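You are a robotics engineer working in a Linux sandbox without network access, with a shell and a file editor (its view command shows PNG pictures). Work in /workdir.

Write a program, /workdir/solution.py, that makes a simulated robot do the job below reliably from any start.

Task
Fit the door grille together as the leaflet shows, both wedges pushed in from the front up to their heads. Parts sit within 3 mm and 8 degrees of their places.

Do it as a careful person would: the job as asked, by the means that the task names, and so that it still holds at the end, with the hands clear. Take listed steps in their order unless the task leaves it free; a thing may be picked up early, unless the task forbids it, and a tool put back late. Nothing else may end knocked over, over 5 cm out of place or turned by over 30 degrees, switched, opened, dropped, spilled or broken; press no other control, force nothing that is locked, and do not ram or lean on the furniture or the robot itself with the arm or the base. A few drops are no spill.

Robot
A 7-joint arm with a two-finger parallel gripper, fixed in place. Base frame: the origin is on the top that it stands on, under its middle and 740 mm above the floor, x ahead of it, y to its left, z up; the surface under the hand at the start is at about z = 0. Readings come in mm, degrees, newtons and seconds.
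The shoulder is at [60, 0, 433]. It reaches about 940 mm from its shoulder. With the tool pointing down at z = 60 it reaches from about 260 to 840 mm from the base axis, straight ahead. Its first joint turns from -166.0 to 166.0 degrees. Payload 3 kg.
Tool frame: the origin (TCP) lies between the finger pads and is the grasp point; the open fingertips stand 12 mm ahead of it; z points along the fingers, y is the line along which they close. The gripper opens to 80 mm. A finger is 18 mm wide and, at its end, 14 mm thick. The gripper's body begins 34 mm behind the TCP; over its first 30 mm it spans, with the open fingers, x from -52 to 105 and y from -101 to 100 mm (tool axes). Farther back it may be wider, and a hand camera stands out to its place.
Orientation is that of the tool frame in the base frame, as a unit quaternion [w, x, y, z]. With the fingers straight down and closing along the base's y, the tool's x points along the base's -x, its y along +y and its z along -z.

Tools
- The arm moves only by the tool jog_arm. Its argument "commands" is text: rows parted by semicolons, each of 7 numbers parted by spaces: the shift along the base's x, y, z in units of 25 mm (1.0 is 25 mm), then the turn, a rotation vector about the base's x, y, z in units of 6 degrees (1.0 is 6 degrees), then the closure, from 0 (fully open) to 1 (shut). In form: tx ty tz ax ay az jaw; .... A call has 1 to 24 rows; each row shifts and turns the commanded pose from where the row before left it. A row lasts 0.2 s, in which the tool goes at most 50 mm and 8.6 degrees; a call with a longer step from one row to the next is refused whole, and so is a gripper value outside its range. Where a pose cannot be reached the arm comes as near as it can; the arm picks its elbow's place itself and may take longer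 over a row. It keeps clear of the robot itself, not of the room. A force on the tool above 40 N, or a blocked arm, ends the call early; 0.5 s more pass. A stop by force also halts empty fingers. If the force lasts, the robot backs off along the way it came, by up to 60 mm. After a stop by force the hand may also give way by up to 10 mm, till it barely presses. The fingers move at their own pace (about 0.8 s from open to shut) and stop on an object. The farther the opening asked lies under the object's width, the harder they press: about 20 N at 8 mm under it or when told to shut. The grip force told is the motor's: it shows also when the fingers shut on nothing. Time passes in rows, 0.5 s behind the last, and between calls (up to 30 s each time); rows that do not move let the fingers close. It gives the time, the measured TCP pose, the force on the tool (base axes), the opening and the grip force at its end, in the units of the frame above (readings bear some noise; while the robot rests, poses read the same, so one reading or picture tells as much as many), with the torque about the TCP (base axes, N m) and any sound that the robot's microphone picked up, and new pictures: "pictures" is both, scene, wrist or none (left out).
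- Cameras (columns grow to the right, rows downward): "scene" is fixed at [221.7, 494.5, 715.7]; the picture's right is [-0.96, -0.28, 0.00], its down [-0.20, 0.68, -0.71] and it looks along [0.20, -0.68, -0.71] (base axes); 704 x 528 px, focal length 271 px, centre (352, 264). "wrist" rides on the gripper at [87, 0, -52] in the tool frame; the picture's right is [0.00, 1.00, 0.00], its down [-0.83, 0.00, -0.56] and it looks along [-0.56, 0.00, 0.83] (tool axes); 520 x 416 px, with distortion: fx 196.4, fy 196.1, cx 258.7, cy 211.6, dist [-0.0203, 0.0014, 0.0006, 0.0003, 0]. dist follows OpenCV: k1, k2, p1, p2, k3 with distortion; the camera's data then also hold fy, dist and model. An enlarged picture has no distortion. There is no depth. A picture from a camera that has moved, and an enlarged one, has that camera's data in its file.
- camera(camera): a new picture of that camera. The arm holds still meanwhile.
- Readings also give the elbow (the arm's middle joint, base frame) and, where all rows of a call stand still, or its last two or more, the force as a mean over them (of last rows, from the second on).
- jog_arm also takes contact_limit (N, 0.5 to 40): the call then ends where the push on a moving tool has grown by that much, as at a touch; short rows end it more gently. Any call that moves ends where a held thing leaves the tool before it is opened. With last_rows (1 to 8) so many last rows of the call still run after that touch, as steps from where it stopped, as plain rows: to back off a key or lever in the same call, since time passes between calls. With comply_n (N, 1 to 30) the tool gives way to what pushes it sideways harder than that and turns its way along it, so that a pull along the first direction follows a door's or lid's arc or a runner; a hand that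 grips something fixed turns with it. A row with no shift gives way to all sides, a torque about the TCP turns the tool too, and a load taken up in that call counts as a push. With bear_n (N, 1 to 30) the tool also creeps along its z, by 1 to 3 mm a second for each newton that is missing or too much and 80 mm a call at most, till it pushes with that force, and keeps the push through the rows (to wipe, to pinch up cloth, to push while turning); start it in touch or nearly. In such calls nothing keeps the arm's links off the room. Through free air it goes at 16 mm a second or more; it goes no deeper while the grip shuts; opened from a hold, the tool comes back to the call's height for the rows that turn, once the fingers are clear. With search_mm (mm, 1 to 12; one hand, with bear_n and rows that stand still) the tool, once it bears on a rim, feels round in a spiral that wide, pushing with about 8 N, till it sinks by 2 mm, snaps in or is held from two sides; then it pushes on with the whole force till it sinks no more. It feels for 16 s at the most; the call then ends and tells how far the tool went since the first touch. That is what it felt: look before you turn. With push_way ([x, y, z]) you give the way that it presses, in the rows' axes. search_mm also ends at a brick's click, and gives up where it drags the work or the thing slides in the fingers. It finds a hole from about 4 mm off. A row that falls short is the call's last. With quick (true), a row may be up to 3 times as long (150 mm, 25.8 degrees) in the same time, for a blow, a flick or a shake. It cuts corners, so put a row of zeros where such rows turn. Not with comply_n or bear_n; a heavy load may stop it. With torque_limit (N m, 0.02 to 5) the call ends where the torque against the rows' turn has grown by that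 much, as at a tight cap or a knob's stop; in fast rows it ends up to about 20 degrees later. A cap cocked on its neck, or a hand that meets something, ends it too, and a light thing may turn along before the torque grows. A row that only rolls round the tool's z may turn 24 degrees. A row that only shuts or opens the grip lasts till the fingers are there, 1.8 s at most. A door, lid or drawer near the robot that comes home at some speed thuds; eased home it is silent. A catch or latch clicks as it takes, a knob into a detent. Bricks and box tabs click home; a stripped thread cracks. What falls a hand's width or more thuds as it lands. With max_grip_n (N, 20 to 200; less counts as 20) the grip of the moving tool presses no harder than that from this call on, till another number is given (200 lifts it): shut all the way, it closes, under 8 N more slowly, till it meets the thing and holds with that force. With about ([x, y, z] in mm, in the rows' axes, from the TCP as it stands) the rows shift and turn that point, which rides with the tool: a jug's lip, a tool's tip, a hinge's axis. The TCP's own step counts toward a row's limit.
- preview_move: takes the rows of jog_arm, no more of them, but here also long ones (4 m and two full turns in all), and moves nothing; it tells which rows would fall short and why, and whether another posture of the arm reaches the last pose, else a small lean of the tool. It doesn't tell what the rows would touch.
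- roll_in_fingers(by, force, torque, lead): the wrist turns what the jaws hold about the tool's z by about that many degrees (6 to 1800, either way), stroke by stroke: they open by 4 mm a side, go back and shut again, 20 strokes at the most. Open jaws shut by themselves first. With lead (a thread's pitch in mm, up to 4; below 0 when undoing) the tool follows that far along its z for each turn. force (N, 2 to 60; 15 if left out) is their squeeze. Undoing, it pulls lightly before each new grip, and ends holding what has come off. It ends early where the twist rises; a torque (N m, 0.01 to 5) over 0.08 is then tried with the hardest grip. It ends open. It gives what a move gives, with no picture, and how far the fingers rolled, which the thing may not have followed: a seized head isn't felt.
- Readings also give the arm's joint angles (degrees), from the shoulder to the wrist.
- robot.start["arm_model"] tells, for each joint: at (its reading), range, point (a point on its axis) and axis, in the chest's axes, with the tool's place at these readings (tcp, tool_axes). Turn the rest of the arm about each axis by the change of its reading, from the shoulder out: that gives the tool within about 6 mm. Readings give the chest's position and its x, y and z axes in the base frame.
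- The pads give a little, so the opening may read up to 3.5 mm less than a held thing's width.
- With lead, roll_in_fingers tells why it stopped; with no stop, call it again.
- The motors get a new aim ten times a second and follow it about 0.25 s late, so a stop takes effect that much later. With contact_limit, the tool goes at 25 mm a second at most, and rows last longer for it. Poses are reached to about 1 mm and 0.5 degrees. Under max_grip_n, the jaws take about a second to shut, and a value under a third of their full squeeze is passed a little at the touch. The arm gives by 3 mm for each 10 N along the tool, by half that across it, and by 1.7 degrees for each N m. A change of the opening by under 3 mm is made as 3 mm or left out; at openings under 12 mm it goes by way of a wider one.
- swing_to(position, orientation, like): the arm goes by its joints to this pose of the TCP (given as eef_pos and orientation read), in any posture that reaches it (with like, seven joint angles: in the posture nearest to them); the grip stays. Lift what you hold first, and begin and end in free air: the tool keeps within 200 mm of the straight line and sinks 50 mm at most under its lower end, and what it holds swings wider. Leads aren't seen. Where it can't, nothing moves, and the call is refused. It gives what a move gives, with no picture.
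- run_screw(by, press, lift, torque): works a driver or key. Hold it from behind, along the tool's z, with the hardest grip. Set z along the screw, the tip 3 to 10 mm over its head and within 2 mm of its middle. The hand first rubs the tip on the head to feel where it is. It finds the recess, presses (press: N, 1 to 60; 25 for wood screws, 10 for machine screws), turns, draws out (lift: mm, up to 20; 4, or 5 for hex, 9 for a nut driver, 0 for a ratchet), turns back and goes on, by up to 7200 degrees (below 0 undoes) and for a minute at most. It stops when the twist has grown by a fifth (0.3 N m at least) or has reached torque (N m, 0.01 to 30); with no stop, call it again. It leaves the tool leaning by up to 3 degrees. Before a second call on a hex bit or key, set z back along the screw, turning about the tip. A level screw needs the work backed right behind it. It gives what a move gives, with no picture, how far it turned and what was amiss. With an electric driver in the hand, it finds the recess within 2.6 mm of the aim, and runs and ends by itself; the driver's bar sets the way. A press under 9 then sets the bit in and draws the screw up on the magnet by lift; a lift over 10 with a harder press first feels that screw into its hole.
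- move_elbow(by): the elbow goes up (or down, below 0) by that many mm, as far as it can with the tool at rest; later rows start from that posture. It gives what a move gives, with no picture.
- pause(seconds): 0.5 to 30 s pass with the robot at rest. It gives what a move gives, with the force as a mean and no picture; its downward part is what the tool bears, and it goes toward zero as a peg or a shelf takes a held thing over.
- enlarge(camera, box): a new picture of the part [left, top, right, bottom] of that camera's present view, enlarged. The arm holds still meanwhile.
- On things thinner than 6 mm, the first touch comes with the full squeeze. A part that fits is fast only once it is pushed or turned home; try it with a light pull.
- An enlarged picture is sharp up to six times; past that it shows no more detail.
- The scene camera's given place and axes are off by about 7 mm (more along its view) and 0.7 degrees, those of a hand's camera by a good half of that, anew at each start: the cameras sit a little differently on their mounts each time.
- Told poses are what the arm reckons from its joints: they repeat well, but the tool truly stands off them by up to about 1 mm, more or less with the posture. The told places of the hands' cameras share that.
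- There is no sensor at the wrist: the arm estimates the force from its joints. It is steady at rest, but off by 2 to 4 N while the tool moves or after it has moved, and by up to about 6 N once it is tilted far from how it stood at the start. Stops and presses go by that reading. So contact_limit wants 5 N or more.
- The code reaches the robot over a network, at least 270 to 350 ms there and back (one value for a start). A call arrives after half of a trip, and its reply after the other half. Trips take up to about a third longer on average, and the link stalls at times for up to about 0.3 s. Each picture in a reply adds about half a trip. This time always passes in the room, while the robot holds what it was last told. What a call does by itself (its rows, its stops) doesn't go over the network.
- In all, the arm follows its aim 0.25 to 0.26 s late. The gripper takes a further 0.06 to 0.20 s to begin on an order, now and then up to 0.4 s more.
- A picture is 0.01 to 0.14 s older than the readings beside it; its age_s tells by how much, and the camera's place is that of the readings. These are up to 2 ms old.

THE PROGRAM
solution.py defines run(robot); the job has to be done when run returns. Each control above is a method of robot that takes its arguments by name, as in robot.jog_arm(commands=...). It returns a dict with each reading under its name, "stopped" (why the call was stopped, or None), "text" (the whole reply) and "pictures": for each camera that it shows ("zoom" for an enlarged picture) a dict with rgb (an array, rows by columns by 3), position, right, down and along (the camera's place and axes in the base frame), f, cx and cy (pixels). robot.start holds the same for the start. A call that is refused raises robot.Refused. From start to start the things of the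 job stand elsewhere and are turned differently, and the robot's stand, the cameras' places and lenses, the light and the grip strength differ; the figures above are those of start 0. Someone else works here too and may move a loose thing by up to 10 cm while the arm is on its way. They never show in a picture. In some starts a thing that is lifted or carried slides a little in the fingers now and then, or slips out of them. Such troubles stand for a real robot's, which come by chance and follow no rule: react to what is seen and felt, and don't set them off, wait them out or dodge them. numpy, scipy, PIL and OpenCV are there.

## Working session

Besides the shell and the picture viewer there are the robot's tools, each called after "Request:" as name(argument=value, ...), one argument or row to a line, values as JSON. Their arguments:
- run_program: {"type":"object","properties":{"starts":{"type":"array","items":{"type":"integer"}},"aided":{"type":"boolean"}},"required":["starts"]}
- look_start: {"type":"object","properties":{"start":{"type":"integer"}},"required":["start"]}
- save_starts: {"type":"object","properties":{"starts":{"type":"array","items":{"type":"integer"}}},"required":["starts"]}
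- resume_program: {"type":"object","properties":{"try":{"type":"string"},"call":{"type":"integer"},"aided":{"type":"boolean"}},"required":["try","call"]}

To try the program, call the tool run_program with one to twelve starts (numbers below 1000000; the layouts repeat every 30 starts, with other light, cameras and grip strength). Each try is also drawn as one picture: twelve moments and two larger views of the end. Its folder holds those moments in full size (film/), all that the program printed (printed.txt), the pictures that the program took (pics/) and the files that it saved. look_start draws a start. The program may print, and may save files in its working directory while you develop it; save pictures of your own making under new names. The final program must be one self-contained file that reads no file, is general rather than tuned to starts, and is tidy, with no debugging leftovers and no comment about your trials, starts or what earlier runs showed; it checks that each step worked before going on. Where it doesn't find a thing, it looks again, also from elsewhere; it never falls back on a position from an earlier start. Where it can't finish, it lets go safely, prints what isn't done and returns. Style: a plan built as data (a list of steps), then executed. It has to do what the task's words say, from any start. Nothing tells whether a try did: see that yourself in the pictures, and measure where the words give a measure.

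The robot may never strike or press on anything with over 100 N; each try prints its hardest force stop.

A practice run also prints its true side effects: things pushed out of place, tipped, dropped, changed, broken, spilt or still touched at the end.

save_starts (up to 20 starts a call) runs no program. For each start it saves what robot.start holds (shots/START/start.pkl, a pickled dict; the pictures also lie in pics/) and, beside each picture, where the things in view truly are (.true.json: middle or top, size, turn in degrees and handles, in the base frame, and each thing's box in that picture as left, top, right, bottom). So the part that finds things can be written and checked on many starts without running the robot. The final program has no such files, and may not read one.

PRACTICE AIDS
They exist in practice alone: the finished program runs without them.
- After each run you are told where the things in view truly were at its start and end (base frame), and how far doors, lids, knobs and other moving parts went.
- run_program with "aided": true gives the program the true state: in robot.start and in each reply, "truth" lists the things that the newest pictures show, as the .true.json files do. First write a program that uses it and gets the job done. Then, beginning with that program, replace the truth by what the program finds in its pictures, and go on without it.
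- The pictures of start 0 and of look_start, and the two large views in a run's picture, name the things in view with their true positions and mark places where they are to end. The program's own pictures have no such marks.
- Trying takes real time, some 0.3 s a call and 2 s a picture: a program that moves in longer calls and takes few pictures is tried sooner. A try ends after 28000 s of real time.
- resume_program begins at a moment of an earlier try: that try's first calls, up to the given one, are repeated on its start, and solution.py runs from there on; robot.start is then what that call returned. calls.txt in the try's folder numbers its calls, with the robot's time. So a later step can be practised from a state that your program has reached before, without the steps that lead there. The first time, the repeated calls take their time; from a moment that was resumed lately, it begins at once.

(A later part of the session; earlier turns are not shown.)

```bash
cd /workdir && cat src/d_kin.py src/e_arm.py src/f_find.py
```

```text
# ---------------------------------------------------------------------------
# The arm's joints
# ---------------------------------------------------------------------------

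DOWN = np.diag([-1.0, 1.0, -1.0, 1.0])      # fingers straight down, camera towards the base's -x
WRIST = np.array([(-125, 52), (-165, 55), (-215, 56)])      # balls round the arm: place on the tool's z, radius
FOREARM = np.array([(0, 0, 58), (0, 45, 62), (0, 85, 62), (-60, 85, 52), (-120, 75, 52), (-70, 10, 52),
                    (-170, 35, 62), (-230, 0, 66), (-300, 0, 66)])  # places along joints 5 and 6, radius


class Chain:
    """Forward and inverse kinematics, with the upper arm and the forearm rolled as little as may be."""

    STIFF = np.array([0, 0, 4, 0, 1, 0, 0])

    def __init__(self, start):
        model = start["arm_model"]
        chest = shift(*start["chest position"])
        chest[:3, :3] = np.transpose(start["chest axes"])
        tool = shift(*model["tcp"])
        tool[:3, :3] = Rotation.from_matrix(np.transpose(model["tool_axes"])).as_matrix()
        self.tool = chest @ tool
        self.at = np.array(model["at"], float)
        self.points = apply(chest, model["point"])
        self.axes = unit(np.array(model["axis"], float) @ chest[:3, :3].T)
        self.cross = np.array([np.cross(np.eye(3), axis) for axis in self.axes])
        self.low, self.high = np.transpose(model["range"]) + [[8, 5, 8, 34, 8, 8, 10], [-8, -5, -8, -2, -8, -8, -10]]

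    def forward(self, joints):
        """The tool's pose, and a point on each joint's axis with its direction."""
        change = np.radians(joints - self.at)[:, None, None]
        turns = np.eye(3) + np.sin(change) * self.cross + (1 - np.cos(change)) * (self.cross @ self.cross)
        T, step, points, axes = np.eye(4), np.eye(4), np.empty((7, 3)), np.empty((7, 3))
        for i, (R, point, axis) in enumerate(zip(turns, self.points, self.axes)):
            points[i], axes[i] = T[:3, :3] @ point + T[:3, 3], T[:3, :3] @ axis
            step[:3, :3], step[:3, 3] = R, point - R @ point
            T = T @ step
        return T @ self.tool, points, axes

    def solve(self, pose, near=None):
        """Joint angles that reach a pose, or None. With near, the solution next to that posture."""
        if near is None:
            wrist = apply(pose, [0, 0, -200]) - self.points[0]
            joints = np.array([math.degrees(math.atan2(wrist[1], wrist[0])), 15, 0, 120, 0, 45, 0])
            left = inv(self.forward(joints)[0]) @ pose
            joints[6] = math.degrees(math.atan2(left[1, 0] - left[0, 1], left[0, 0] + left[1, 1]))
        else:
            joints = np.array(near, float)
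        for _ in range(30):
            tool, points, axes = self.forward(joints)
            miss = np.r_[(pose - tool)[:3, 3] / 300, Rotation.from_matrix((pose @ tool.T)[:3, :3]
                         - np.outer(pose[:3, 3], tool[:3, 3])).as_rotvec()]
            J = np.c_[np.cross(axes, tool[:3, 3] - points) / 300, axes].T
            u, gains, v = np.linalg.svd(J)
            step = np.degrees((miss @ u * gains / (gains ** 2 + 1e-4)) @ v[:6])
            step -= v[6] * (v[6] @ (self.STIFF * (joints + step))) / (v[6] @ (self.STIFF * v[6]) + 0.2)
            if np.abs(miss).max() < 2e-4 and np.abs(step).max() < 0.3:
                if near is None:
                    joints[6] = (joints[6] - self.low[6] + 20) % 360 + self.low[6] - 20
                return joints if ((joints >= self.low) & (joints <= self.high)).all() else None
            joints += step * min(1, 30 / np.abs(step).max())
        return None


def hand_boxes(opening):
    """The hand as boxes in the tool frame: lower and upper corners."""
    w = opening / 2
    fingers = [[(-9, w, -7), (9, w + 14.5, 12)], [(-10.5, w, -20), (10.5, w + 20, -7)],
               [(-11, w, -34), (11, w + 26, -20)]]
    mirrored = [[(low[0], -high[1], low[2]), (high[0], -low[1], high[2])] for low, high in fingers]
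    body = [[(-23, -104, -100), (23, 104, -32)], [(-31, -100, -102), (31, 100, -55)],
            [(-53, -28, -92), (0, 28, -47)], [(87, -21, -80), (112, 21, -39)],
            [(69, -21, -90), (100, 21, -51)], [(0, -12, -108), (90, 12, -66)], [(-26, -95, -145), (26, 95, -100)]]
    return np.array(fingers + mirrored + body, float)


def hand_shape(opening):
    shape = Shape()
    for low, high in hand_boxes(opening)[:7]:
        shape.box(*(high - low + 1)[:2], low[2], high[2] + 0.5, DARK, *((high + low) / 2)[:2], edged=False)
    return shape


def box_gaps(points, boxes):
    """For each box, how far it stays from the nearest of these points (40 mm at most)."""
    points = points[((points > boxes[:, 0].min(0) - 40) & (points < boxes[:, 1].max(0) + 40)).all(1)]
    outside = np.abs(points[:, None] - boxes.mean(1)) - (boxes[:, 1] - boxes[:, 0]) / 2
    return (np.linalg.norm(np.maximum(outside, 0), axis=2) + np.minimum(outside.max(2), 0)).min(0, initial=40)


def between(a, b, spacing):
    """Poses along the straight way from a to b."""
    way = way_between(a, b)
    count = math.ceil((apart(a, b) * (1, 2)).max() / spacing) + 1
    return [shift(*(a[:3, 3] + k * way[:3])) @ turn(way[3:], k) @ shift(*-a[:3, 3]) @ a
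            for k in np.linspace(0, 1, count)]


class Room:
    """Everything the arm has to keep off: points on things, and planes such as the table top."""

    LEAST = np.array([0.5, 0.5, 1.0])       # gaps that the fingers, the hand's body and a load must keep

    def __init__(self, chain, cloud, planes):
        self.chain, self.cloud, self.tree, self.planes = chain, cloud, cKDTree(cloud), np.array(planes, float)

    def box_gaps(self, pose, boxes):
        normals, offsets = self.planes[:, :3], self.planes[:, 3]
        to_planes = (apply(pose, boxes.mean(1)) @ normals.T + offsets
                     - (boxes[:, 1] - boxes[:, 0]) / 2 @ np.abs(normals @ pose[:3, :3]).T)
        return np.minimum(box_gaps(apply(inv(pose), self.cloud), boxes), to_planes.min(1))

    def gaps(self, pose, opening, load=None):
        """How far the fingers, the hand's body and a load, given in the tool frame, stay from everything."""
        hand = self.box_gaps(pose, hand_boxes(opening))
        carried = 40 if load is None else self.box_gaps(pose @ load.pose, load.shape.bounds[None])[0]
        return np.array([hand[:6].min(), hand[6:].min(), carried])

    def links_gap(self, joints):
        tool, points, axes = self.chain.forward(joints)
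        centres = np.concatenate([apply(tool, WRIST[:, :1] * Z), points[4] + FOREARM[:, :2] @ axes[4:6]])
        room = np.c_[self.tree.query(centres)[0], centres @ self.planes[:, :3].T + self.planes[:, 3]]
        return (room.min(1) - np.r_[WRIST[:, 1], FOREARM[:, 2]]).min()

    def toll(self, poses, opening, load=None, least=LEAST, joints=None):
        """How awkward it is to pass through these poses in straight lines: infinite where it can't be done."""
        gaps, bend = np.full(3, 40.0), 0.0
        for pose in (poses[-1], *(p for a, b in zip(poses, poses[1:]) for p in between(a, b, 12))):
            gaps = np.minimum(gaps, self.gaps(pose, opening, load))
            if (gaps < least).any():
                return math.inf
        for pose in poses:
            before, joints = joints, self.chain.solve(pose, joints)
            if joints is None or self.links_gap(joints) < 0:
                return math.inf
            bend = max(bend, abs(joints[4]) - 50, 2 * abs(joints[2]) - 50,
                       0 if before is None else 2 * np.abs(joints - before).max() - 50)
        return ((3, 14) - gaps[:2]).clip(0) @ (0.3, 0.2) + ((1, 4) - gaps[:2]).clip(0) @ (6, 2) + bend / 15

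    def swing_is_free(self, first, last, opening, load=None):
        """Whether the joints can go straight from one posture to the other."""
        path = np.linspace(first, last, int((np.abs(last - first) * (4, 4, 4, 4, 2, 2, 1)).max() / 9) + 2)
        margins = 16 + 14 * np.sin(np.linspace(0, np.pi, len(path))) * min(1, len(path) / 12)
        return all(self.gaps(self.chain.forward(joints)[0], opening, load).min() >= margin
                   and self.links_gap(joints) >= 5 for joints, margin in zip(path, margins))


# ---------------------------------------------------------------------------
# Moving the arm and taking pictures
# ---------------------------------------------------------------------------

EMPTY = 2.0                                 # an opening under which the fingers hold nothing


class Setback(Exception):
    """A move or a check went wrong; the step has to be looked at anew."""


class Arm:
    """The robot's calls in terms of poses. aim is the commanded pose, pose the measured one."""

    def __init__(self, robot):
        self.robot, self.chain = robot, Chain(robot.start)
        self.mount = Mount((4, 4, 4, 0.5, 0.5, 0.5))
        self.opening = 80.0
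        self.note(robot.start)
        self.aim = self.pose
        self.lens = View(robot.start["pictures"]["wrist"], self.mount)
        self.camera_readings = [twist(inv(self.pose) @ self.lens.told)]

    @property
    def camera(self):
        """The wrist camera's told place in the tool frame."""
        return untwist(np.median(self.camera_readings, 0))

    @property
    def span(self):
        """How far the fingers stand apart."""
        return max(self.opening, self.width)

    @property
    def lag(self):
        """Where the aim lies as seen from the measured pose; it stays about the same while the arm goes on."""
        return inv(self.pose) @ self.aim

    def note(self, reply):
        """Takes over a reply's readings; tells whether the call ran to its end."""
        self.pose = shift(*reply["eef_pos"])
        self.pose[:3, :3] = Rotation.from_quat(np.roll(reply["orientation"], -1)).as_matrix()
        self.joints, self.width = np.array(reply["joint angles"], float), reply["grip_width"]
        self.force = np.array(reply["ft_force"], float)
        if reply["stopped"]:
            self.aim = self.pose
        return not reply["stopped"]

    def rows(self, steps):
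        return ";".join(" ".join(f"{v:.5f}" for v in (*step[:3] / 25, *step[3:] / 6, 1 - self.opening / 80))
                        for step in steps)

    def jog(self, steps, **options):
        return all(self.note(self.robot.jog_arm(commands=self.rows(steps[i:i + 24]), pictures="none", **options))
                   for i in range(0, len(steps), 24))

    def line(self, *goals, pace=25.0, **options):
        """Goes straight from pose to pose, pace mm a row; tells whether it got there unhindered."""
        steps = []
        for goal in goals:
            count = max(1, math.ceil((apart(self.aim, goal) / (pace, 5)).max()))
            steps += [way_between(self.aim, goal) / count] * count
            self.aim = goal
        return self.jog(steps, **options)

    def reaches(self, *goals):
        """Whether the robot itself expects to get through these poses."""
        steps = [way_between(a, b) for a, b in zip((self.aim, *goals), goals)]
        return "fall short" not in self.robot.preview_move(commands=self.rows(steps))["text"]

    def swing(self, goal, first, last):
        """Goes by the joints from one posture to another, or along the same way by short straight lines."""
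        quaternion = np.roll(Rotation.from_matrix(goal[:3, :3]).as_quat(), 1)
        try:
            reply = self.robot.swing_to(position=goal[:3, 3].tolist(), orientation=quaternion.tolist(),
                                        like=last.tolist())
        except self.robot.Refused:
            postures = np.linspace(first, last, 2 + int(np.abs(last - first).max() / 10))
            return self.line(*(self.chain.forward(joints)[0] for joints in postures[1:-1]), goal)
        self.aim = goal
        return self.note(reply)

    def jaws(self, opening):
        if opening != self.opening:
            self.opening = float(opening)
            self.jog([np.zeros(6)])

    def wait(self):
        self.note(self.robot.pause(seconds=1.5))

    def view(self, points=None):
        """A picture from the wrist, enlarged to the part that shows these points if that gains anything."""
        box = None
        if points is not None:
            self.lens.told = self.pose @ self.camera
            box = self.lens.box_around(points)
        reply = self.robot.camera(camera="wrist") if box is None else self.robot.enlarge(camera="wrist", box=box)
        view = View(reply["pictures"]["wrist" if box is None else "zoom"], self.mount)
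        self.camera_readings.append(twist(inv(self.pose) @ view.told))
        self.pose = view.told @ inv(self.camera)
        view.hand = [Thing("hand", hand_shape(self.width), self.pose)]
        return view

    def facing(self, point, distance, yaw, tilt):
        """The tool pose from which the wrist camera looks at a point."""
        pose = turn(Z, yaw) @ turn(Y, tilt) @ DOWN
        return shift(*(point - apply(pose @ self.camera, Z * distance))) @ pose


# ---------------------------------------------------------------------------
# Finding things anywhere in a picture
# ---------------------------------------------------------------------------

HOPS = [shift(*3 * sign * axis) for axis in (X, Y) for sign in (1, -1)]


class Rest:
    """A way in which a shape may stand or lie, at some height over the table.

    period is the turn about the vertical after which it looks the same, lean how far it may be tilted."""

    def __init__(self, shape, period, rotation=np.eye(4), height=0.0, lean=0.1):
        corners = apply(rotation, shape.corners)
        self.shape, self.period, self.height, self.lean = shape, period, height, lean
        self.pose = shift(*-(corners.min(0) + corners.max(0))[:2] / 2, height - corners[:, 2].min()) @ rotation
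        self.span = np.linalg.norm(apply(self.pose, shape.corners)[:, :2], axis=1).max()
        self.step = float(np.clip(self.span / 25, 2.5, 8))

    def thing(self, name, place):
        """The shape resting at a place on the table, free to slide and turn there."""
        slack = (5, 5, 0.02 + (self.lean > 1), self.lean, self.lean, 10 if self.period else 0)
        return Thing(name, self.shape, place @ self.pose, slack, inv(self.pose))

    @cached_property
    def marks(self):
        """Points of the shape that show from above, their paints, and points just beside it."""
        skin = self.shape.skin
        upward = skin[:, 1] @ self.pose[2, :3]
        shows = upward > -0.2
        for _, planes in self.shape.pieces:
            shows &= (skin.sum(1) @ planes[:, :3].T + planes[:, 3]).max(1) > 0
        weight = np.cumsum(shows * (upward + 0.5))
        chosen = np.searchsorted(weight, np.linspace(0.005, 0.995, 80) * weight[-1])
        corners = apply(self.pose, self.shape.corners)
        hull = corners[ConvexHull(corners[:, :2]).vertices]
        way = np.r_[0, np.cumsum(np.linalg.norm((np.roll(hull, -1, 0) - hull)[:, :2], axis=1))]
        at = np.linspace(0, way[-1], 36, endpoint=False)
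        rim = np.transpose([np.interp(at, way[:-1], column, period=way[-1]) for column in hull.T])
        outward = unit(np.cross(np.roll(rim, -1, 0) - np.roll(rim, 1, 0), Z))
        return apply(self.pose, skin[chosen, 0]), self.shape.paint[chosen], rim + (1.5 + 1.2 * self.step) * outward


def grid(centre, radius, step):
    """Points on a level disc."""
    offsets = np.mgrid[-radius:radius + 1:step, -radius:radius + 1:step, 0:1].reshape(3, -1).T
    return centre + offsets[np.linalg.norm(offsets, axis=1) <= radius]


def commonest_colours(view, points):
    """Up to three colours that cover the most of these points."""
    pixels = view.project(points)[0]
    u, v = pixels[view.shows(pixels)].round().astype(int).T
    colours, found = view.colours[v, u], []
    while len(found) < 3 and len(colours) > 20:
        distance = (((colours[:, None] - colours[::4]) / (0.15, 0.015, 0.02)) ** 2).sum(2)
        alike = distance[:, (distance < 1).sum(0).argmax()] < 5
        found.append(np.median(colours[alike], 0))
        colours = colours[~alike]
    return found


def proposals(views, things, rest, places, heading, count):
    """Scores and places on the table where a resting shape's paints suit what the things leave unexplained."""
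    points, paints, beside = rest.marks
    main = np.bincount(paints).argmax()
    masks = [view.unexplained(things) for view in views]
    probes = points[paints == main]
    probes = probes[np.argsort(np.linalg.norm(probes[:, :2], axis=1))[:2]]
    probes = np.concatenate([apply(turn(Z, yaw), probes) for yaw in range(0, 360, 90)])
    seen, suits = np.zeros((2, len(views), len(places)))
    for k, (view, mask) in enumerate(zip(views, masks)):
        near = view.shows(view.project(places + Z * probes[0, 2])[0], -40)
        at = view.index(places[near, None] + probes)
        seen[k, near], suits[k, near] = mask[at].max(1), (view.paints[main] * mask)[at].max(1)
    keep = suits.sum(0) > 0.35 * seen.sum(0)
    places, seen = places[keep], seen[:, keep] > 0
    turns = math.ceil(math.radians(rest.period) * rest.span / (2 * rest.step)) or 1
    yaws = heading + np.linspace(0, rest.period, turns, endpoint=False)
    sums = np.zeros((4, len(places), turns))
    for view, mask, near in zip(views, masks, seen):
        inside, outside = view.paints * mask, (0.25 * view.paints[TABLE] - 0.5 * view.paints[main]) * mask
        for k, yaw in enumerate(yaws):
            on, off = (view.index(places[near, None] + apply(turn(Z, yaw), p)) for p in (points, beside))
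            sums[:, near, k] += [values.mean(1) for values in (inside[(paints, *on)], mask[on], outside[off], mask[off])]
    scores = sums[0] / (sums[1] + 0.15) + sums[2] / (sums[3] + 0.15)
    best, found = scores.max(1), []
    while len(found) < count and best.max(initial=0) > 0.25:
        i = best.argmax()
        found.append((best[i], shift(*places[i]) @ turn(Z, yaws[scores[i].argmax()])))
        best[np.linalg.norm(places - places[i], axis=1) < 6 + 1.5 * rest.step] = 0
    return found


def support(view, thing, others):
    """How well a picture bears out a thing's edges and its paints (0 to 1), and how much of it shows."""
    every = 1 + len(thing.shape.skin) // 500
    skin, paints = thing.shape.skin[::every], thing.shape.paint[::every]
    points = apply(thing.pose, skin[:, 0])
    pixels = view.project(points)[0]
    if not view.shows(pixels).any():
        return 0.0, 0.0, 0.0
    facing = (unit(view.pose[:3, 3] - points) * (skin[:, 1] @ thing.pose[:3, :3].T)).sum(1).clip(0)
    facing *= ~view.hidden(points, [thing])
    seen = facing * view.shows(pixels) * ~view.hidden(points, others)
    edges, directions, rim = view.contour(thing, others, 3.0)
    if rim.sum() < 6 or not seen.any():
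        return 0.0, 0.0, 0.0
    edges = apply(thing.pose, edges[rim])
    edge_pixels, normals = view.across(edges, directions[rim] @ thing.pose[:3, :3].T)
    reach = np.maximum(1.3 * view.f[0] / view.project(edges)[1], 1.8)
    offset, strength = view.nearest_edges(edge_pixels, normals, reach)
    borne = strength * np.maximum(1 - (offset / reach) ** 2, 0)
    facing_each_way = (normals @ circle(2, 0, n=24)[:12, :2].T) ** 4
    weakest = ((borne @ facing_each_way + 2 * borne.mean()) / (facing_each_way.sum(0) + 2)).min()
    return ((borne.mean() + weakest) / 2,
            np.average(view.paints[(paints, *view.index(points))], weights=seen), seen.sum() / facing.sum())


def verdict(thing, views, others):
    """How well several pictures bear a thing out (0 to 1); None if too little of it shows."""
    edges, paints, seen = np.transpose([support(view, thing, others) for view in views])
    return np.average(edges * paints, weights=seen ** 2) if seen.sum() > 0.35 else None


def settle(thing, views, others, reach, hops=()):
    """Fits a thing, also from starts some hops aside (in the axes of its pivot); returns the best verdict."""
    def attempt(pose, reaches):
        trial = replace(thing, pose=pose)
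        fit([trial], views, others, reaches=reaches)
        return verdict(trial, views, others) or 0.0, trial.pose

    score, thing.pose = attempt(thing.pose, np.geomspace(reach, 1, 5))
    for _ in range(3):
        trials = [attempt(thing.pose @ thing.pivot @ hop @ inv(thing.pivot), (2, 1.4, 1)) for hop in hops]
        better, pose = max(trials, key=lambda trial: trial[0], default=(0, None))
        if better < score + 0.01:
            break
        score, thing.pose = better, pose
    return score


def overlaps(thing, other):
    """Whether a good part of a thing lies inside another."""
    if np.linalg.norm(thing.middle - other.middle) > sum(np.linalg.norm(np.ptp(t.shape.bounds, axis=0)) / 2
                                                        for t in (thing, other)):
        return False
    points = apply(inv(other.pose), thing.cloud)
    inside = [(points @ planes[:, :3].T + planes[:, 3]).max(1) < 0.5 for _, planes in other.shape.pieces]
    return np.any(inside, 0).mean() > 0.25
```

```bash
cd /workdir && cat src/g_kinds.py src/h_bench.py
```

```text
# ---------------------------------------------------------------------------
# The kinds of parts, how to hold them, and the plan
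# ---------------------------------------------------------------------------

@dataclass(eq=False)
class Grip:
    """The tool's pose in a part's frame. A makeshift grip serves only to set the part down elsewhere."""
    pose: np.ndarray
    width: float
    cost: float = 0.0
    spare: float = 14.0
    makeshift: bool = False

    @property
    def opening(self):
        return self.width + self.spare


def grips(pad, yaws, tilts, width, cost=0.0, axes=np.eye(4), **how):
    """Grips with the pads' middle at a point, closing level at these yaws, tilted about the closing line."""
    return [Grip(shift(*pad) @ axes @ turn(Z, yaw) @ turn(Y, tilt) @ DOWN @ shift(z=-3.5), width,
                 cost + abs(tilt) / 20, **how) for yaw in yaws for tilt in tilts]


def both_ways(*values):
    return [sign * value for value in values for sign in (1, -1)]


@dataclass(eq=False)
class Kind:
    """rests: the usual ways to be found; fallen: the ways to lie after a fall."""
    name: str
    shape: Shape
    rests: list
    fallen: list = ()
    grips: list = ()
    turns: tuple = (0,)         # turns about its own z that suit its seat
    entries: tuple = ()         # shifts off its seat at which it is checked on its way in
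    push: float = 10.0          # newtons to press it home with
    rise: float = 8.0           # how far it has to be lifted to come clear of what it rests on
    approach: float = 55.0      # how far the hand comes and goes along its fingers
    drop: float = 0.0           # how far it slides down to its seat by itself
    laid: Rest = None           # how it is set down on the table

    def backed(self, tool):
        return tool @ shift(z=-self.approach)


ROUND = range(0, 360, 15)


def picket_kind(name, shape, turns):
    holds = (grips((0, 0, 156.5), ROUND, [0, *both_ways(10, 20, 30)], 10, spare=16)
             + grips((0, 0, 114), ROUND, both_ways(45, 60, 75, 90), 10, 2))
    return Kind(name, shape, [Rest(shape, 0, height=8, lean=0.6)], [Rest(shape, 360, turn(Y, 90), lean=2)], holds,
                turns, [Z * 105, Z * 28], rise=38)


def breadth(length, width, degrees):
    """How wide a rectangle is when it is turned from lying along the pads."""
    return length * abs(math.sin(math.radians(degrees))) + width * abs(math.cos(math.radians(degrees)))


def rail_kind(name, shape, width, hover, drop):
    holds = (grips((0, 0, 7.5), (0, 180), [0], width, spare=12) + grips((0, 0, 9.8), (0, 180), [0], width, 1, spare=12)
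             + grips((0, 0, 13), (0, 180), both_ways(10), width, 2, spare=12))
    for roll, x, (y, spare) in product(both_ways(*range(12, 60, 6)), (0, 45, -45), ((0, 12), (2.5, 9), (-2.5, 9))):
        holds += grips(np.array([x, 0, RAIL / 2]) + apply(turn(X, roll), (0, y, 0.5)), (0, 180), [0],
                       breadth(RAIL, width, roll), 3 + abs(x) / 15 + abs(y), turn(X, roll), spare=spare, makeshift=True)
    rests = [Rest(shape, 180, height=12), Rest(shape, 360, turn(X, 40), lean=5)]
    return Kind(name, shape, rests, [Rest(shape, 180)], holds, (0, 180), [Z * (hover + 16), Z * hover], rise=15,
                drop=drop, laid=Rest(shape, 180))


def wedge_kind():
    holds = []
    for yaw, cost in ((90, 2), (270, 0)):
        holds += (grips((0, -17.5, 10.5), [yaw], [0], 12, cost)
                  + grips((0, -19.5, 14), [yaw], both_ways(15, 30, 45), 12, cost))
        for skew in range(-30, 31, 6):
            holds += grips((0, -15, 14.5), [yaw + skew], [0, *both_ways(30, 40, 45, 50)], breadth(20, 12, skew),
                           2 + abs(skew) / 10, spare=12, makeshift=True)
            for y in (8, 15):
                holds += grips((0, y, 13.6), [yaw + skew], both_ways(36, 42, 48), 14, 6 + abs(skew) / 10, makeshift=True)
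        for skew in range(-15, 16, 5):
            holds += grips((0, 0, 13.6), [yaw + 90 + skew], [0, *both_ways(30, 40, 48)], 50, 4 + abs(skew) / 4,
                           spare=12, makeshift=True)
    return Kind("brass wedge", WEDGE, [Rest(WEDGE, 360)],
                [Rest(WEDGE, 360, turn(Y, a), lean=2) for a in (90, -90, 180)], holds, (0,),
                [np.array([0, -42, 22]), np.array([0, -36, 1.5])], push=14, approach=30,
                laid=Rest(WEDGE, 360))


def finial_kind(name, shape):
    holds = (grips((0, 0, 10.5), ROUND, [0], 19) + grips((0, 0, 13.8), ROUND, both_ways(12, 22, 32, 45), 19)
             + grips((0, 0, 9.5), ROUND, both_ways(45, 60, 75, 90), 19, 1)
             + grips((0, 0, 34), ROUND, [0, *both_ways(*range(14, 68, 7))], 21.6, 4, makeshift=True))
    return Kind(name, shape, [Rest(shape, 0)], [Rest(shape, 360, turn(Y, 90), lean=3)], holds, ROUND,
                [Z * 40, Z * 21], laid=Rest(shape, 0))


TWISTED_PICKET = picket_kind("twisted picket", TWISTED, (0, 90, 180, 270))
BEADED_PICKET = picket_kind("beaded picket", BEADED, ROUND)
SLOTTED_RAIL = rail_kind("slotted rail", SLOTTED, 24, POST_TOP - LEDGE + 5, 35)
CAP_RAIL = rail_kind("cap rail", CAP, 28, POST_TOP - SHOULDER + 5, 0)
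BALL_FINIAL = finial_kind("ball finial", BALL)
BUD_FINIAL = finial_kind("bud finial", BUD)
COPPER_RING = Kind(
    "copper ring", RING, [Rest(RING, 180, height=7, lean=0.6)], [Rest(RING, 360, turn(X, 90), lean=1)],
    grips((0, 0, 43.5), (0, 180), [0, *both_ways(6)], 8.2, spare=16)
    + grips((0, 0, 46), (0, 180), both_ways(11, 16), 8.2, 1, spare=16),
    (0, 180), [Z * 84, Z * 13], rise=24)
BRASS_WEDGE = wedge_kind()
KINDS = {kind.name: kind for kind in (TWISTED_PICKET, BEADED_PICKET, SLOTTED_RAIL, CAP_RAIL, COPPER_RING, BRASS_WEDGE,
                                      BALL_FINIAL, BUD_FINIAL)}

GRILLE_FRAME = Kind("frame", FRAME, [Rest(FRAME, 180)])
LEAFLET_STAND = Kind("leaflet", LEAFLET, [Rest(LEAFLET, 360)])
HOLDERS = [Kind("picket rack", RACK, [Rest(RACK, 180)]), Kind("ring tray", TRAY, [Rest(TRAY, 180)]),
           Kind("rail rest", REST, [Rest(REST, 180)])]


@dataclass(eq=False)
class Step:
    """One part goes to a seat, given in the frame of the thing that takes it."""
    what: str
    kind: Kind
    onto: Kind
    seat: tuple


TOP = SHOULDER + RAIL
PLAN = [
    Step("left twisted picket", TWISTED_PICKET, GRILLE_FRAME, (-PITCH, 0, BAR - 22)),
    Step("right twisted picket", TWISTED_PICKET, GRILLE_FRAME, (PITCH, 0, BAR - 22)),
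    Step("beaded picket", BEADED_PICKET, GRILLE_FRAME, (0, 0, BAR - 22)),
    Step("slotted rail", SLOTTED_RAIL, GRILLE_FRAME, (0, 0, LEDGE)),
    *(Step(f"copper ring {k + 1}", COPPER_RING, SLOTTED_RAIL, ((k - 1.5) * PITCH, 0, 1)) for k in range(4)),
    Step("cap rail", CAP_RAIL, GRILLE_FRAME, (0, 0, SHOULDER)),
    Step("left wedge", BRASS_WEDGE, GRILLE_FRAME, (-POST, 1.35, TOP)),
    Step("right wedge", BRASS_WEDGE, GRILLE_FRAME, (POST, 1.35, TOP)),
    Step("left ball finial", BALL_FINIAL, GRILLE_FRAME, (-PITCH, 0, TOP)),
    Step("right ball finial", BALL_FINIAL, GRILLE_FRAME, (PITCH, 0, TOP)),
    Step("bud finial", BUD_FINIAL, GRILLE_FRAME, (0, 0, TOP)),
]


# ---------------------------------------------------------------------------
# The bench: what stands where, and how to get about between it all
# ---------------------------------------------------------------------------

SURE, LIKELY = 0.28, 0.18                   # verdicts on a find
REACH = 880
CLIMBS = 30                                 # how many steps the search for a way into free air may try


class Bench:
    def __init__(self, arm):
        self.arm = arm
        self.things = [Thing("stand", STAND, np.eye(4))]
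        self.loose = []                     # those of the things that are parts still to be fitted
        self.held = None                    # the part in the fingers, in the tool frame
        self.base = np.eye(4)               # the table under the frame, with -y to the front
        self.body = Thing("body", BODY, np.eye(4))
        self.planes = [(0, 0, 1, -280)]     # until the bench is known, the hand stays high
        self.cells = grid(np.zeros(3), REACH, 10)
        self.bare = np.zeros(len(self.cells), bool)

    def named(self, name):
        return [thing for thing in self.things if thing.name == name]

    def without(self, *left_out):
        return [thing for thing in self.things if thing not in left_out]

    def add_loose(self, part):
        self.things.append(part)
        self.loose.append(part)

    def forget(self, thing):
        self.things, self.loose = self.without(thing), [part for part in self.loose if part is not thing]

    def room(self, things=None):
        clouds = [thing.cloud for thing in (self.things if things is None else things)]
        return Room(self.arm.chain, np.concatenate(clouds), self.planes)

    # -- getting about --

    def steps_from(self, pose):
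        """Poses a short step away: first the usual ways up, then ways round an obstacle."""
        out = unit((pose[:3, 3] - self.arm.chain.points[0]) * (1, 1, 0))
        side, here = np.cross(Z, out), shift(*pose[:3, 3])
        yield from (shift(*45 * unit(way)) @ pose for way in (Z, -pose[:3, 2], Z + out, Z - out))
        yield from (shift(*30 * way) @ pose for way in both_ways(out, side))
        for axis in both_ways(out, side, Z):
            yield shift(z=25) @ here @ turn(axis, 10) @ inv(here) @ pose

    def climbs(self, room, wary, pose, joints=None):
        """Ways from a pose out into free air, each with the posture at its end."""
        arm = self.arm
        least = np.minimum(Room.LEAST, room.gaps(pose, arm.span, self.held) - 0.5)
        ways, seen = [(0.0, [pose], arm.chain.solve(pose, joints))], set()
        for _ in range(CLIMBS):
            if not ways:
                return
            _, way, joints = ways.pop()
            if joints is not None and wary.swing_is_free(joints, joints, arm.span, self.held):
                yield way, joints
            for step in self.steps_from(way[-1]):
                key = tuple(np.round(twist(inv(pose) @ step) / (20, 20, 20, 8, 8, 8)))
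                toll = math.inf if key in seen else room.toll([way[-1], step][joints is None:], arm.span, self.held,
                                                              least, joints)
                if toll < 10:
                    seen.add(key)
                    after = arm.chain.solve(step, joints)
                    tight = (30 - np.r_[wary.gaps(step, arm.span, self.held), wary.links_gap(after)]).clip(0).sum()
                    ways.append((toll / 4 + tight / 25 + abs(450 - step[2, 3]) / 40 + len(way) / 3
                                 + max(after[3] - 145, 0) / 15, [*way, step], after))
            ways.sort(key=lambda entry: -entry[0])

    def route(self, goal):
        """A way up, the postures to swing between and a way down to a goal; None if there is none."""
        arm, room = self.arm, self.room()
        if room.toll([goal], arm.span, self.held) == math.inf:
            return None
        if ((apart(arm.aim, goal) < (120, 20)).all()
                and room.toll([arm.aim, goal], arm.span, self.held, np.full(3, 8), arm.joints) < 3):
            return [goal], None, []
        wary, ups, downs = self.room([*self.things, self.body]), [], []
        for up, down in zip_longest(self.climbs(room, wary, arm.aim, arm.joints), self.climbs(room, wary, goal)):
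            ups, downs = ups + [up] * bool(up), downs + [down] * bool(down)
            ends = [pair for pair in product(ups, downs) if pair[0] is up or pair[1] is down]
            for (rise, first), (sink, last) in sorted(ends, key=lambda pair: len(pair[0][0]) + len(pair[1][0])):
                if wary.swing_is_free(first, last, arm.span, self.held):
                    return rise[1:], (first, last), sink[::-1]
        return None

    def glide(self, poses):
        """Goes straight from pose to pose, feeling its way where room is scarce; tells whether it got there."""
        arm, room = self.arm, self.room()
        gaps = [room.gaps(pose, arm.span, self.held).min()
                for a, b in zip((arm.aim, *poses), poses) for pose in between(a, b, 12)]
        return arm.line(*poses, **({"pace": 5, "contact_limit": 12} if min(gaps, default=40) < 6 else {}))

    def follow(self, route):
        up, postures, down = route
        if not (self.glide(up) and (postures is None or self.arm.swing(down[0], *postures)) and self.glide(down[1:])):
            raise Setback("the arm was stopped on its way")

    def travel(self, goal):
        route = self.route(goal)
        if route is None:
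            raise Setback("there is no free way")
        self.follow(route)

    # -- looking --

    def look_at(self, points, bearing=90.0, slant=25.0, distance=420.0):
        """A picture of some points, as nearly as can be along a bearing (90: from the front) and a slant."""
        arm, middle = self.arm, (points.min(0) + points.max(0)) / 2
        sight = apply(turn(Z, yaw_of(self.base) + bearing) @ turn(Y, -slant), -Z)
        poses = [arm.facing(middle, distance + more, yaw_of(self.base) + yaw, tilt)
                 for yaw in range(0, 360, 45) for tilt in (-6, 9, 22, 34, 48, 62) for more in (0, 90)]
        room, costs = self.room([*self.things, self.body]), []
        for pose in poses:
            arm.lens.told = pose @ arm.camera
            blocked = arm.lens.hidden(points[::1 + len(points) // 40] + Z, self.named("stand") + self.named("leaflet"))
            costs.append(angle(arm.lens.told[:3, 2], sight) + 0.3 * angle(pose[:3, 2], -Z) + 60 * blocked.mean()
                         + np.linalg.norm(arm.lens.told[:3, 3] - middle) / 12)
        for k in np.argsort(costs)[:60]:
            route = self.route(poses[k]) if room.toll([poses[k]], arm.span, self.held) < 1 else None
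            if route is not None:
                self.follow(route)
                return arm.view(points)
        return arm.view(points)

    def note_bare_table(self, view):
        self.bare |= (view.paints[TABLE] * view.unexplained(self.things))[view.index(self.cells)] > 0.5
        for plane in self.planes[1:]:
            self.bare &= self.cells @ plane[:3] + plane[3] > 0

    def places(self, centre, radius, step):
        """Points of the table top around a centre, as far as its extent is known."""
        places = grid(np.r_[centre[:2], self.base[2, 3]], radius, step)
        if not self.bare.any():
            return places
        bare = self.cells[self.bare, :2]
        solid = cKDTree(bare).query_ball_point(bare, 25, return_length=True) > 18
        sides = ConvexHull(bare[solid]).equations
        return places[(places[:, :2] @ sides[:, :2].T + sides[:, 2]).max(1) < 20]

    def spots(self, part, rest):
        """Places on free table for a resting part, well apart from each other and each with a cost, best first."""
        covered = cKDTree(np.r_[self.cells[~self.bare, :2], self.room(self.without(part)).cloud[:, :2]])
        places = self.places(self.base[:3, 3], 500, 20)
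        places = places[np.abs(np.linalg.norm(places, axis=1) - 520) < 200]
        footprint, spots = apply(rest.pose, part.shape.cloud[::5]), []
        for yaw in range(0, 360, 15):
            turned = turn(Z, yaw_of(self.base) + yaw)
            clear = covered.query((places[:, None] + apply(turned, footprint))[..., :2])[0].min(1, initial=60)
            costs = np.where(clear > 10, (60 - clear) / 15 + np.linalg.norm(places - part.middle, axis=1) / 400, np.inf)
            while costs.min() < np.inf:
                place = places[costs.argmin()]
                spots.append((costs.min(), shift(*place) @ turned))
                costs[np.linalg.norm(places - place, axis=1) < 65] = np.inf
        return sorted(spots, key=lambda spot: spot[0])

    def sightings(self, kind, rests, views, centre, radius, count):
        """Things of a kind that these pictures may show, each with its score."""
        rough = []
        for rest in rests:
            places = self.places(centre, radius, rest.step)
            for paint, place in proposals(views, self.things, rest, places, yaw_of(self.base), 2 * count + 3):
                thing = rest.thing(kind.name, place)
                showing = [view for view in views if support(view, thing, self.things)[2] > 0.3]
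                if showing and not any(overlaps(thing, other) for other in self.things):
                    weight = min(paint, 1) ** 0.5
                    rough.append((weight * settle(thing, showing, self.things, 1.6 * rest.step), weight, thing, showing))
        rough.sort(key=lambda entry: -entry[0])
        return [(weight * settle(thing, showing, self.things, 1.5, HOPS), thing)
                for score, weight, thing, showing in rough[:count + 2] if score > 0.05]

    def find(self, wanted, views, centre, radius, least, fallen=False):
        """Adds to the things the best sightings of the kinds listed, one for each entry; returns them."""
        sightings = [(score, kind, thing) for kind in dict.fromkeys(wanted) for score, thing in self.sightings(
            kind, [*kind.rests, *(kind.fallen if fallen else ())], views, centre, radius, wanted.count(kind))]
        wanted, found = list(wanted), []
        for score, kind, thing in sorted(sightings, key=lambda sighting: -sighting[0]):
            if score > least and kind in wanted and not any(
                    overlaps(thing, other) or overlaps(other, thing) for other in self.things):
                wanted.remove(kind)
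                self.things.append(thing)
                found.append(thing)
        return found

    def missing(self, wanted):
        """Those of the kinds listed for which no loose part is known."""
        return list((Counter(wanted) - Counter(KINDS[part.name] for part in self.loose)).elements())

    def find_parts(self, wanted, views, centre, radius, fallen):
        """Finds missing parts, the long ones before those that could be taken for a piece of them."""
        doubtful = []
        for long, least in product((True, False), (SURE, (SURE + LIKELY) / 2, LIKELY)):
            kinds = [kind for kind in self.missing(wanted) if (np.ptp(kind.shape.bounds, axis=0).max() > 100) == long]
            found = self.find(kinds, views, centre, radius, least, fallen)
            self.loose += found
            doubtful += found if least < SURE else []
        return doubtful

    def confirm(self, part, views):
        """Fits a loose part to new pictures, or forgets it if it isn't there."""
        trial = replace(part)
        if settle(trial, views, self.without(part), 4, HOPS) < LIKELY:
            self.forget(part)
            return False
        part.pose = trial.pose
        return True

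    def search(self, wanted, patches, bearing, views, fallen=True):
        """Adds pictures of some patches of the table to the views, and finds missing parts on those patches."""
        for patch in patches:
            views.append(self.look_at(patch, bearing, 28))
            self.note_bare_table(views[-1])
        corners = np.concatenate(patches)
        centre = corners.mean(0)
        for part in self.find_parts(wanted, views, centre, np.linalg.norm(corners - centre, axis=1).max(), fallen):
            views.append(self.look_at(part.corners, bearing + 45, 40, 280))
            self.confirm(part, views[-1:])

    def restock(self, wanted, near):
        """Looks from ever new sides for missing parts: around a point first, then all over the table."""
        views, around = [], [apply(shift(*near[:2]) @ turn(Z, yaw_of(self.base)), rect(330, 330, self.base[2, 3]))]
        for patches, bearing in [*product([around], (90, 0, 180, 270)), *product([self.patches()], (45, 135, 270))]:
            if self.missing(wanted):
                self.search(wanted, patches, bearing, views)

    # -- getting to know the bench --

    def find_frame(self):
        arm = self.arm
        shoulder = arm.chain.points[0] * (1, 1, 0)
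        above = shift(*shoulder) @ turn(Z, yaw_of(np.c_[arm.pose[:3, 3] - shoulder])) @ shift(380, 0, 520)
        for yaw, tilt in ((0, 15), (50, 5), (-50, 5), (0, -15)):
            self.travel(above @ turn(Z, yaw) @ turn(Y, tilt) @ DOWN)
            picture = arm.view()
            for colour in commonest_colours(picture, grid(arm.pose[:3, 3] * (0.7, 0.7, 0), 350, 12)):
                arm.mount.table_colour = colour
                picture.__dict__.pop("paints", None)
                found = self.find([GRILLE_FRAME], [picture], np.zeros(3), REACH - 150, 0.22)
                if found:
                    return found[0], picture
        raise Setback("the frame of the grille is not to be seen")

    def calibrate(self, frame, views):
        """Measures the frame and the wrist camera's mount together, from pictures of several sides."""
        mount, rough, trials = self.arm.mount, frame.pose, []
        for x, y in product((0, 9, -9), repeat=2):
            frame.pose, mount.pose = rough @ shift(x, y), np.eye(4)
            frame.slack, mount.slack = (10, 10, 0.1, 0.01, 0.01, 3), (0.5, 0.5, 0.5, 0.05, 0.05, 0.05)
            fit([frame], views, mounts=[mount], reaches=np.repeat((14, 12, 10, 8, 6, 4), 2), spacing=8)
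            frame.slack, mount.slack = (10, 10, 1, 0.1, 0.1, 3), (4, 4, 4, 0.5, 0.5, 0.5)
            fit([frame], views, mounts=[mount], reaches=(4, 3, 2, 2, 1.5, 1, 1, 0.7, 0.7))
            trials.append((min(support(view, frame, [])[0] for view in views), frame.pose, mount.pose))
        score, frame.pose, mount.pose = max(trials, key=lambda trial: trial[0])
        if score < 0.3:
            self.forget(frame)
            raise Setback("the frame could not be measured")
        self.base = shift(*frame.pose[:3, 3]) @ turn(Z, yaw_of(frame.pose))
        self.cells[:, 2] = self.base[2, 3]

    def find_front(self, frame):
        """Finds the leaflet, which stands behind the grille, and turns the frame's axes to suit."""
        views = []
        for bearing in (0, 180, 90, 270):
            views.append(self.look_at(grid(self.base[:3, 3], 480, 60), bearing, 10, 520))
            for leaflet in self.find([LEAFLET_STAND], views, self.base[:3, 3], 450, 0.22):
                if (leaflet.middle - frame.middle) @ self.base[:3, 1] < 0:
                    frame.pose, self.base = frame.pose @ turn(Z, 180), self.base @ turn(Z, 180)
                views.append(self.look_at(grid(leaflet.middle, 380, 60), 90, 30, 480))
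                self.forget(leaflet)
                if not self.find([LEAFLET_STAND], views, leaflet.middle, 250, 0.22):
                    self.things.append(leaflet)
                back = self.base[:3, 1]
                self.planes = [(0, 0, 1, -self.base[2, 3]), np.r_[-back, (self.things[-1].corners @ back).max() + 20]]
                return views
        raise Setback("the leaflet is not to be seen")

    def patches(self):
        """Squares that cover the table within reach, in rows along the grille."""
        local = apply(inv(self.base), self.cells[self.bare])
        square = np.floor(local[:, :2] / 280 + (0.5, 0.9)).astype(int)
        keys, counts = np.unique(square, axis=0, return_counts=True)
        keys = sorted(keys[counts > 90], key=lambda key: (key[1], key[0] * (-1) ** abs(key[1])))
        return [apply(self.base @ shift(*(key - (0, 0.4)) * 280), rect(330, 330, 0)) for key in keys]

    def explore(self, wanted):
        frame, overview = self.find_frame()
        self.base = frame.pose
        views = [self.look_at(frame.corners, bearing, slant, 340)
                 for bearing, slant in ((0, 30), (90, 20), (180, 25), (270, 25))]
        self.calibrate(frame, views)
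        for view in (overview, *self.find_front(frame)):
            self.note_bare_table(view)
        self.search(wanted, self.patches(), 90, views, False)
        self.find(HOLDERS, views, self.base[:3, 3], 600, 0.08)
```

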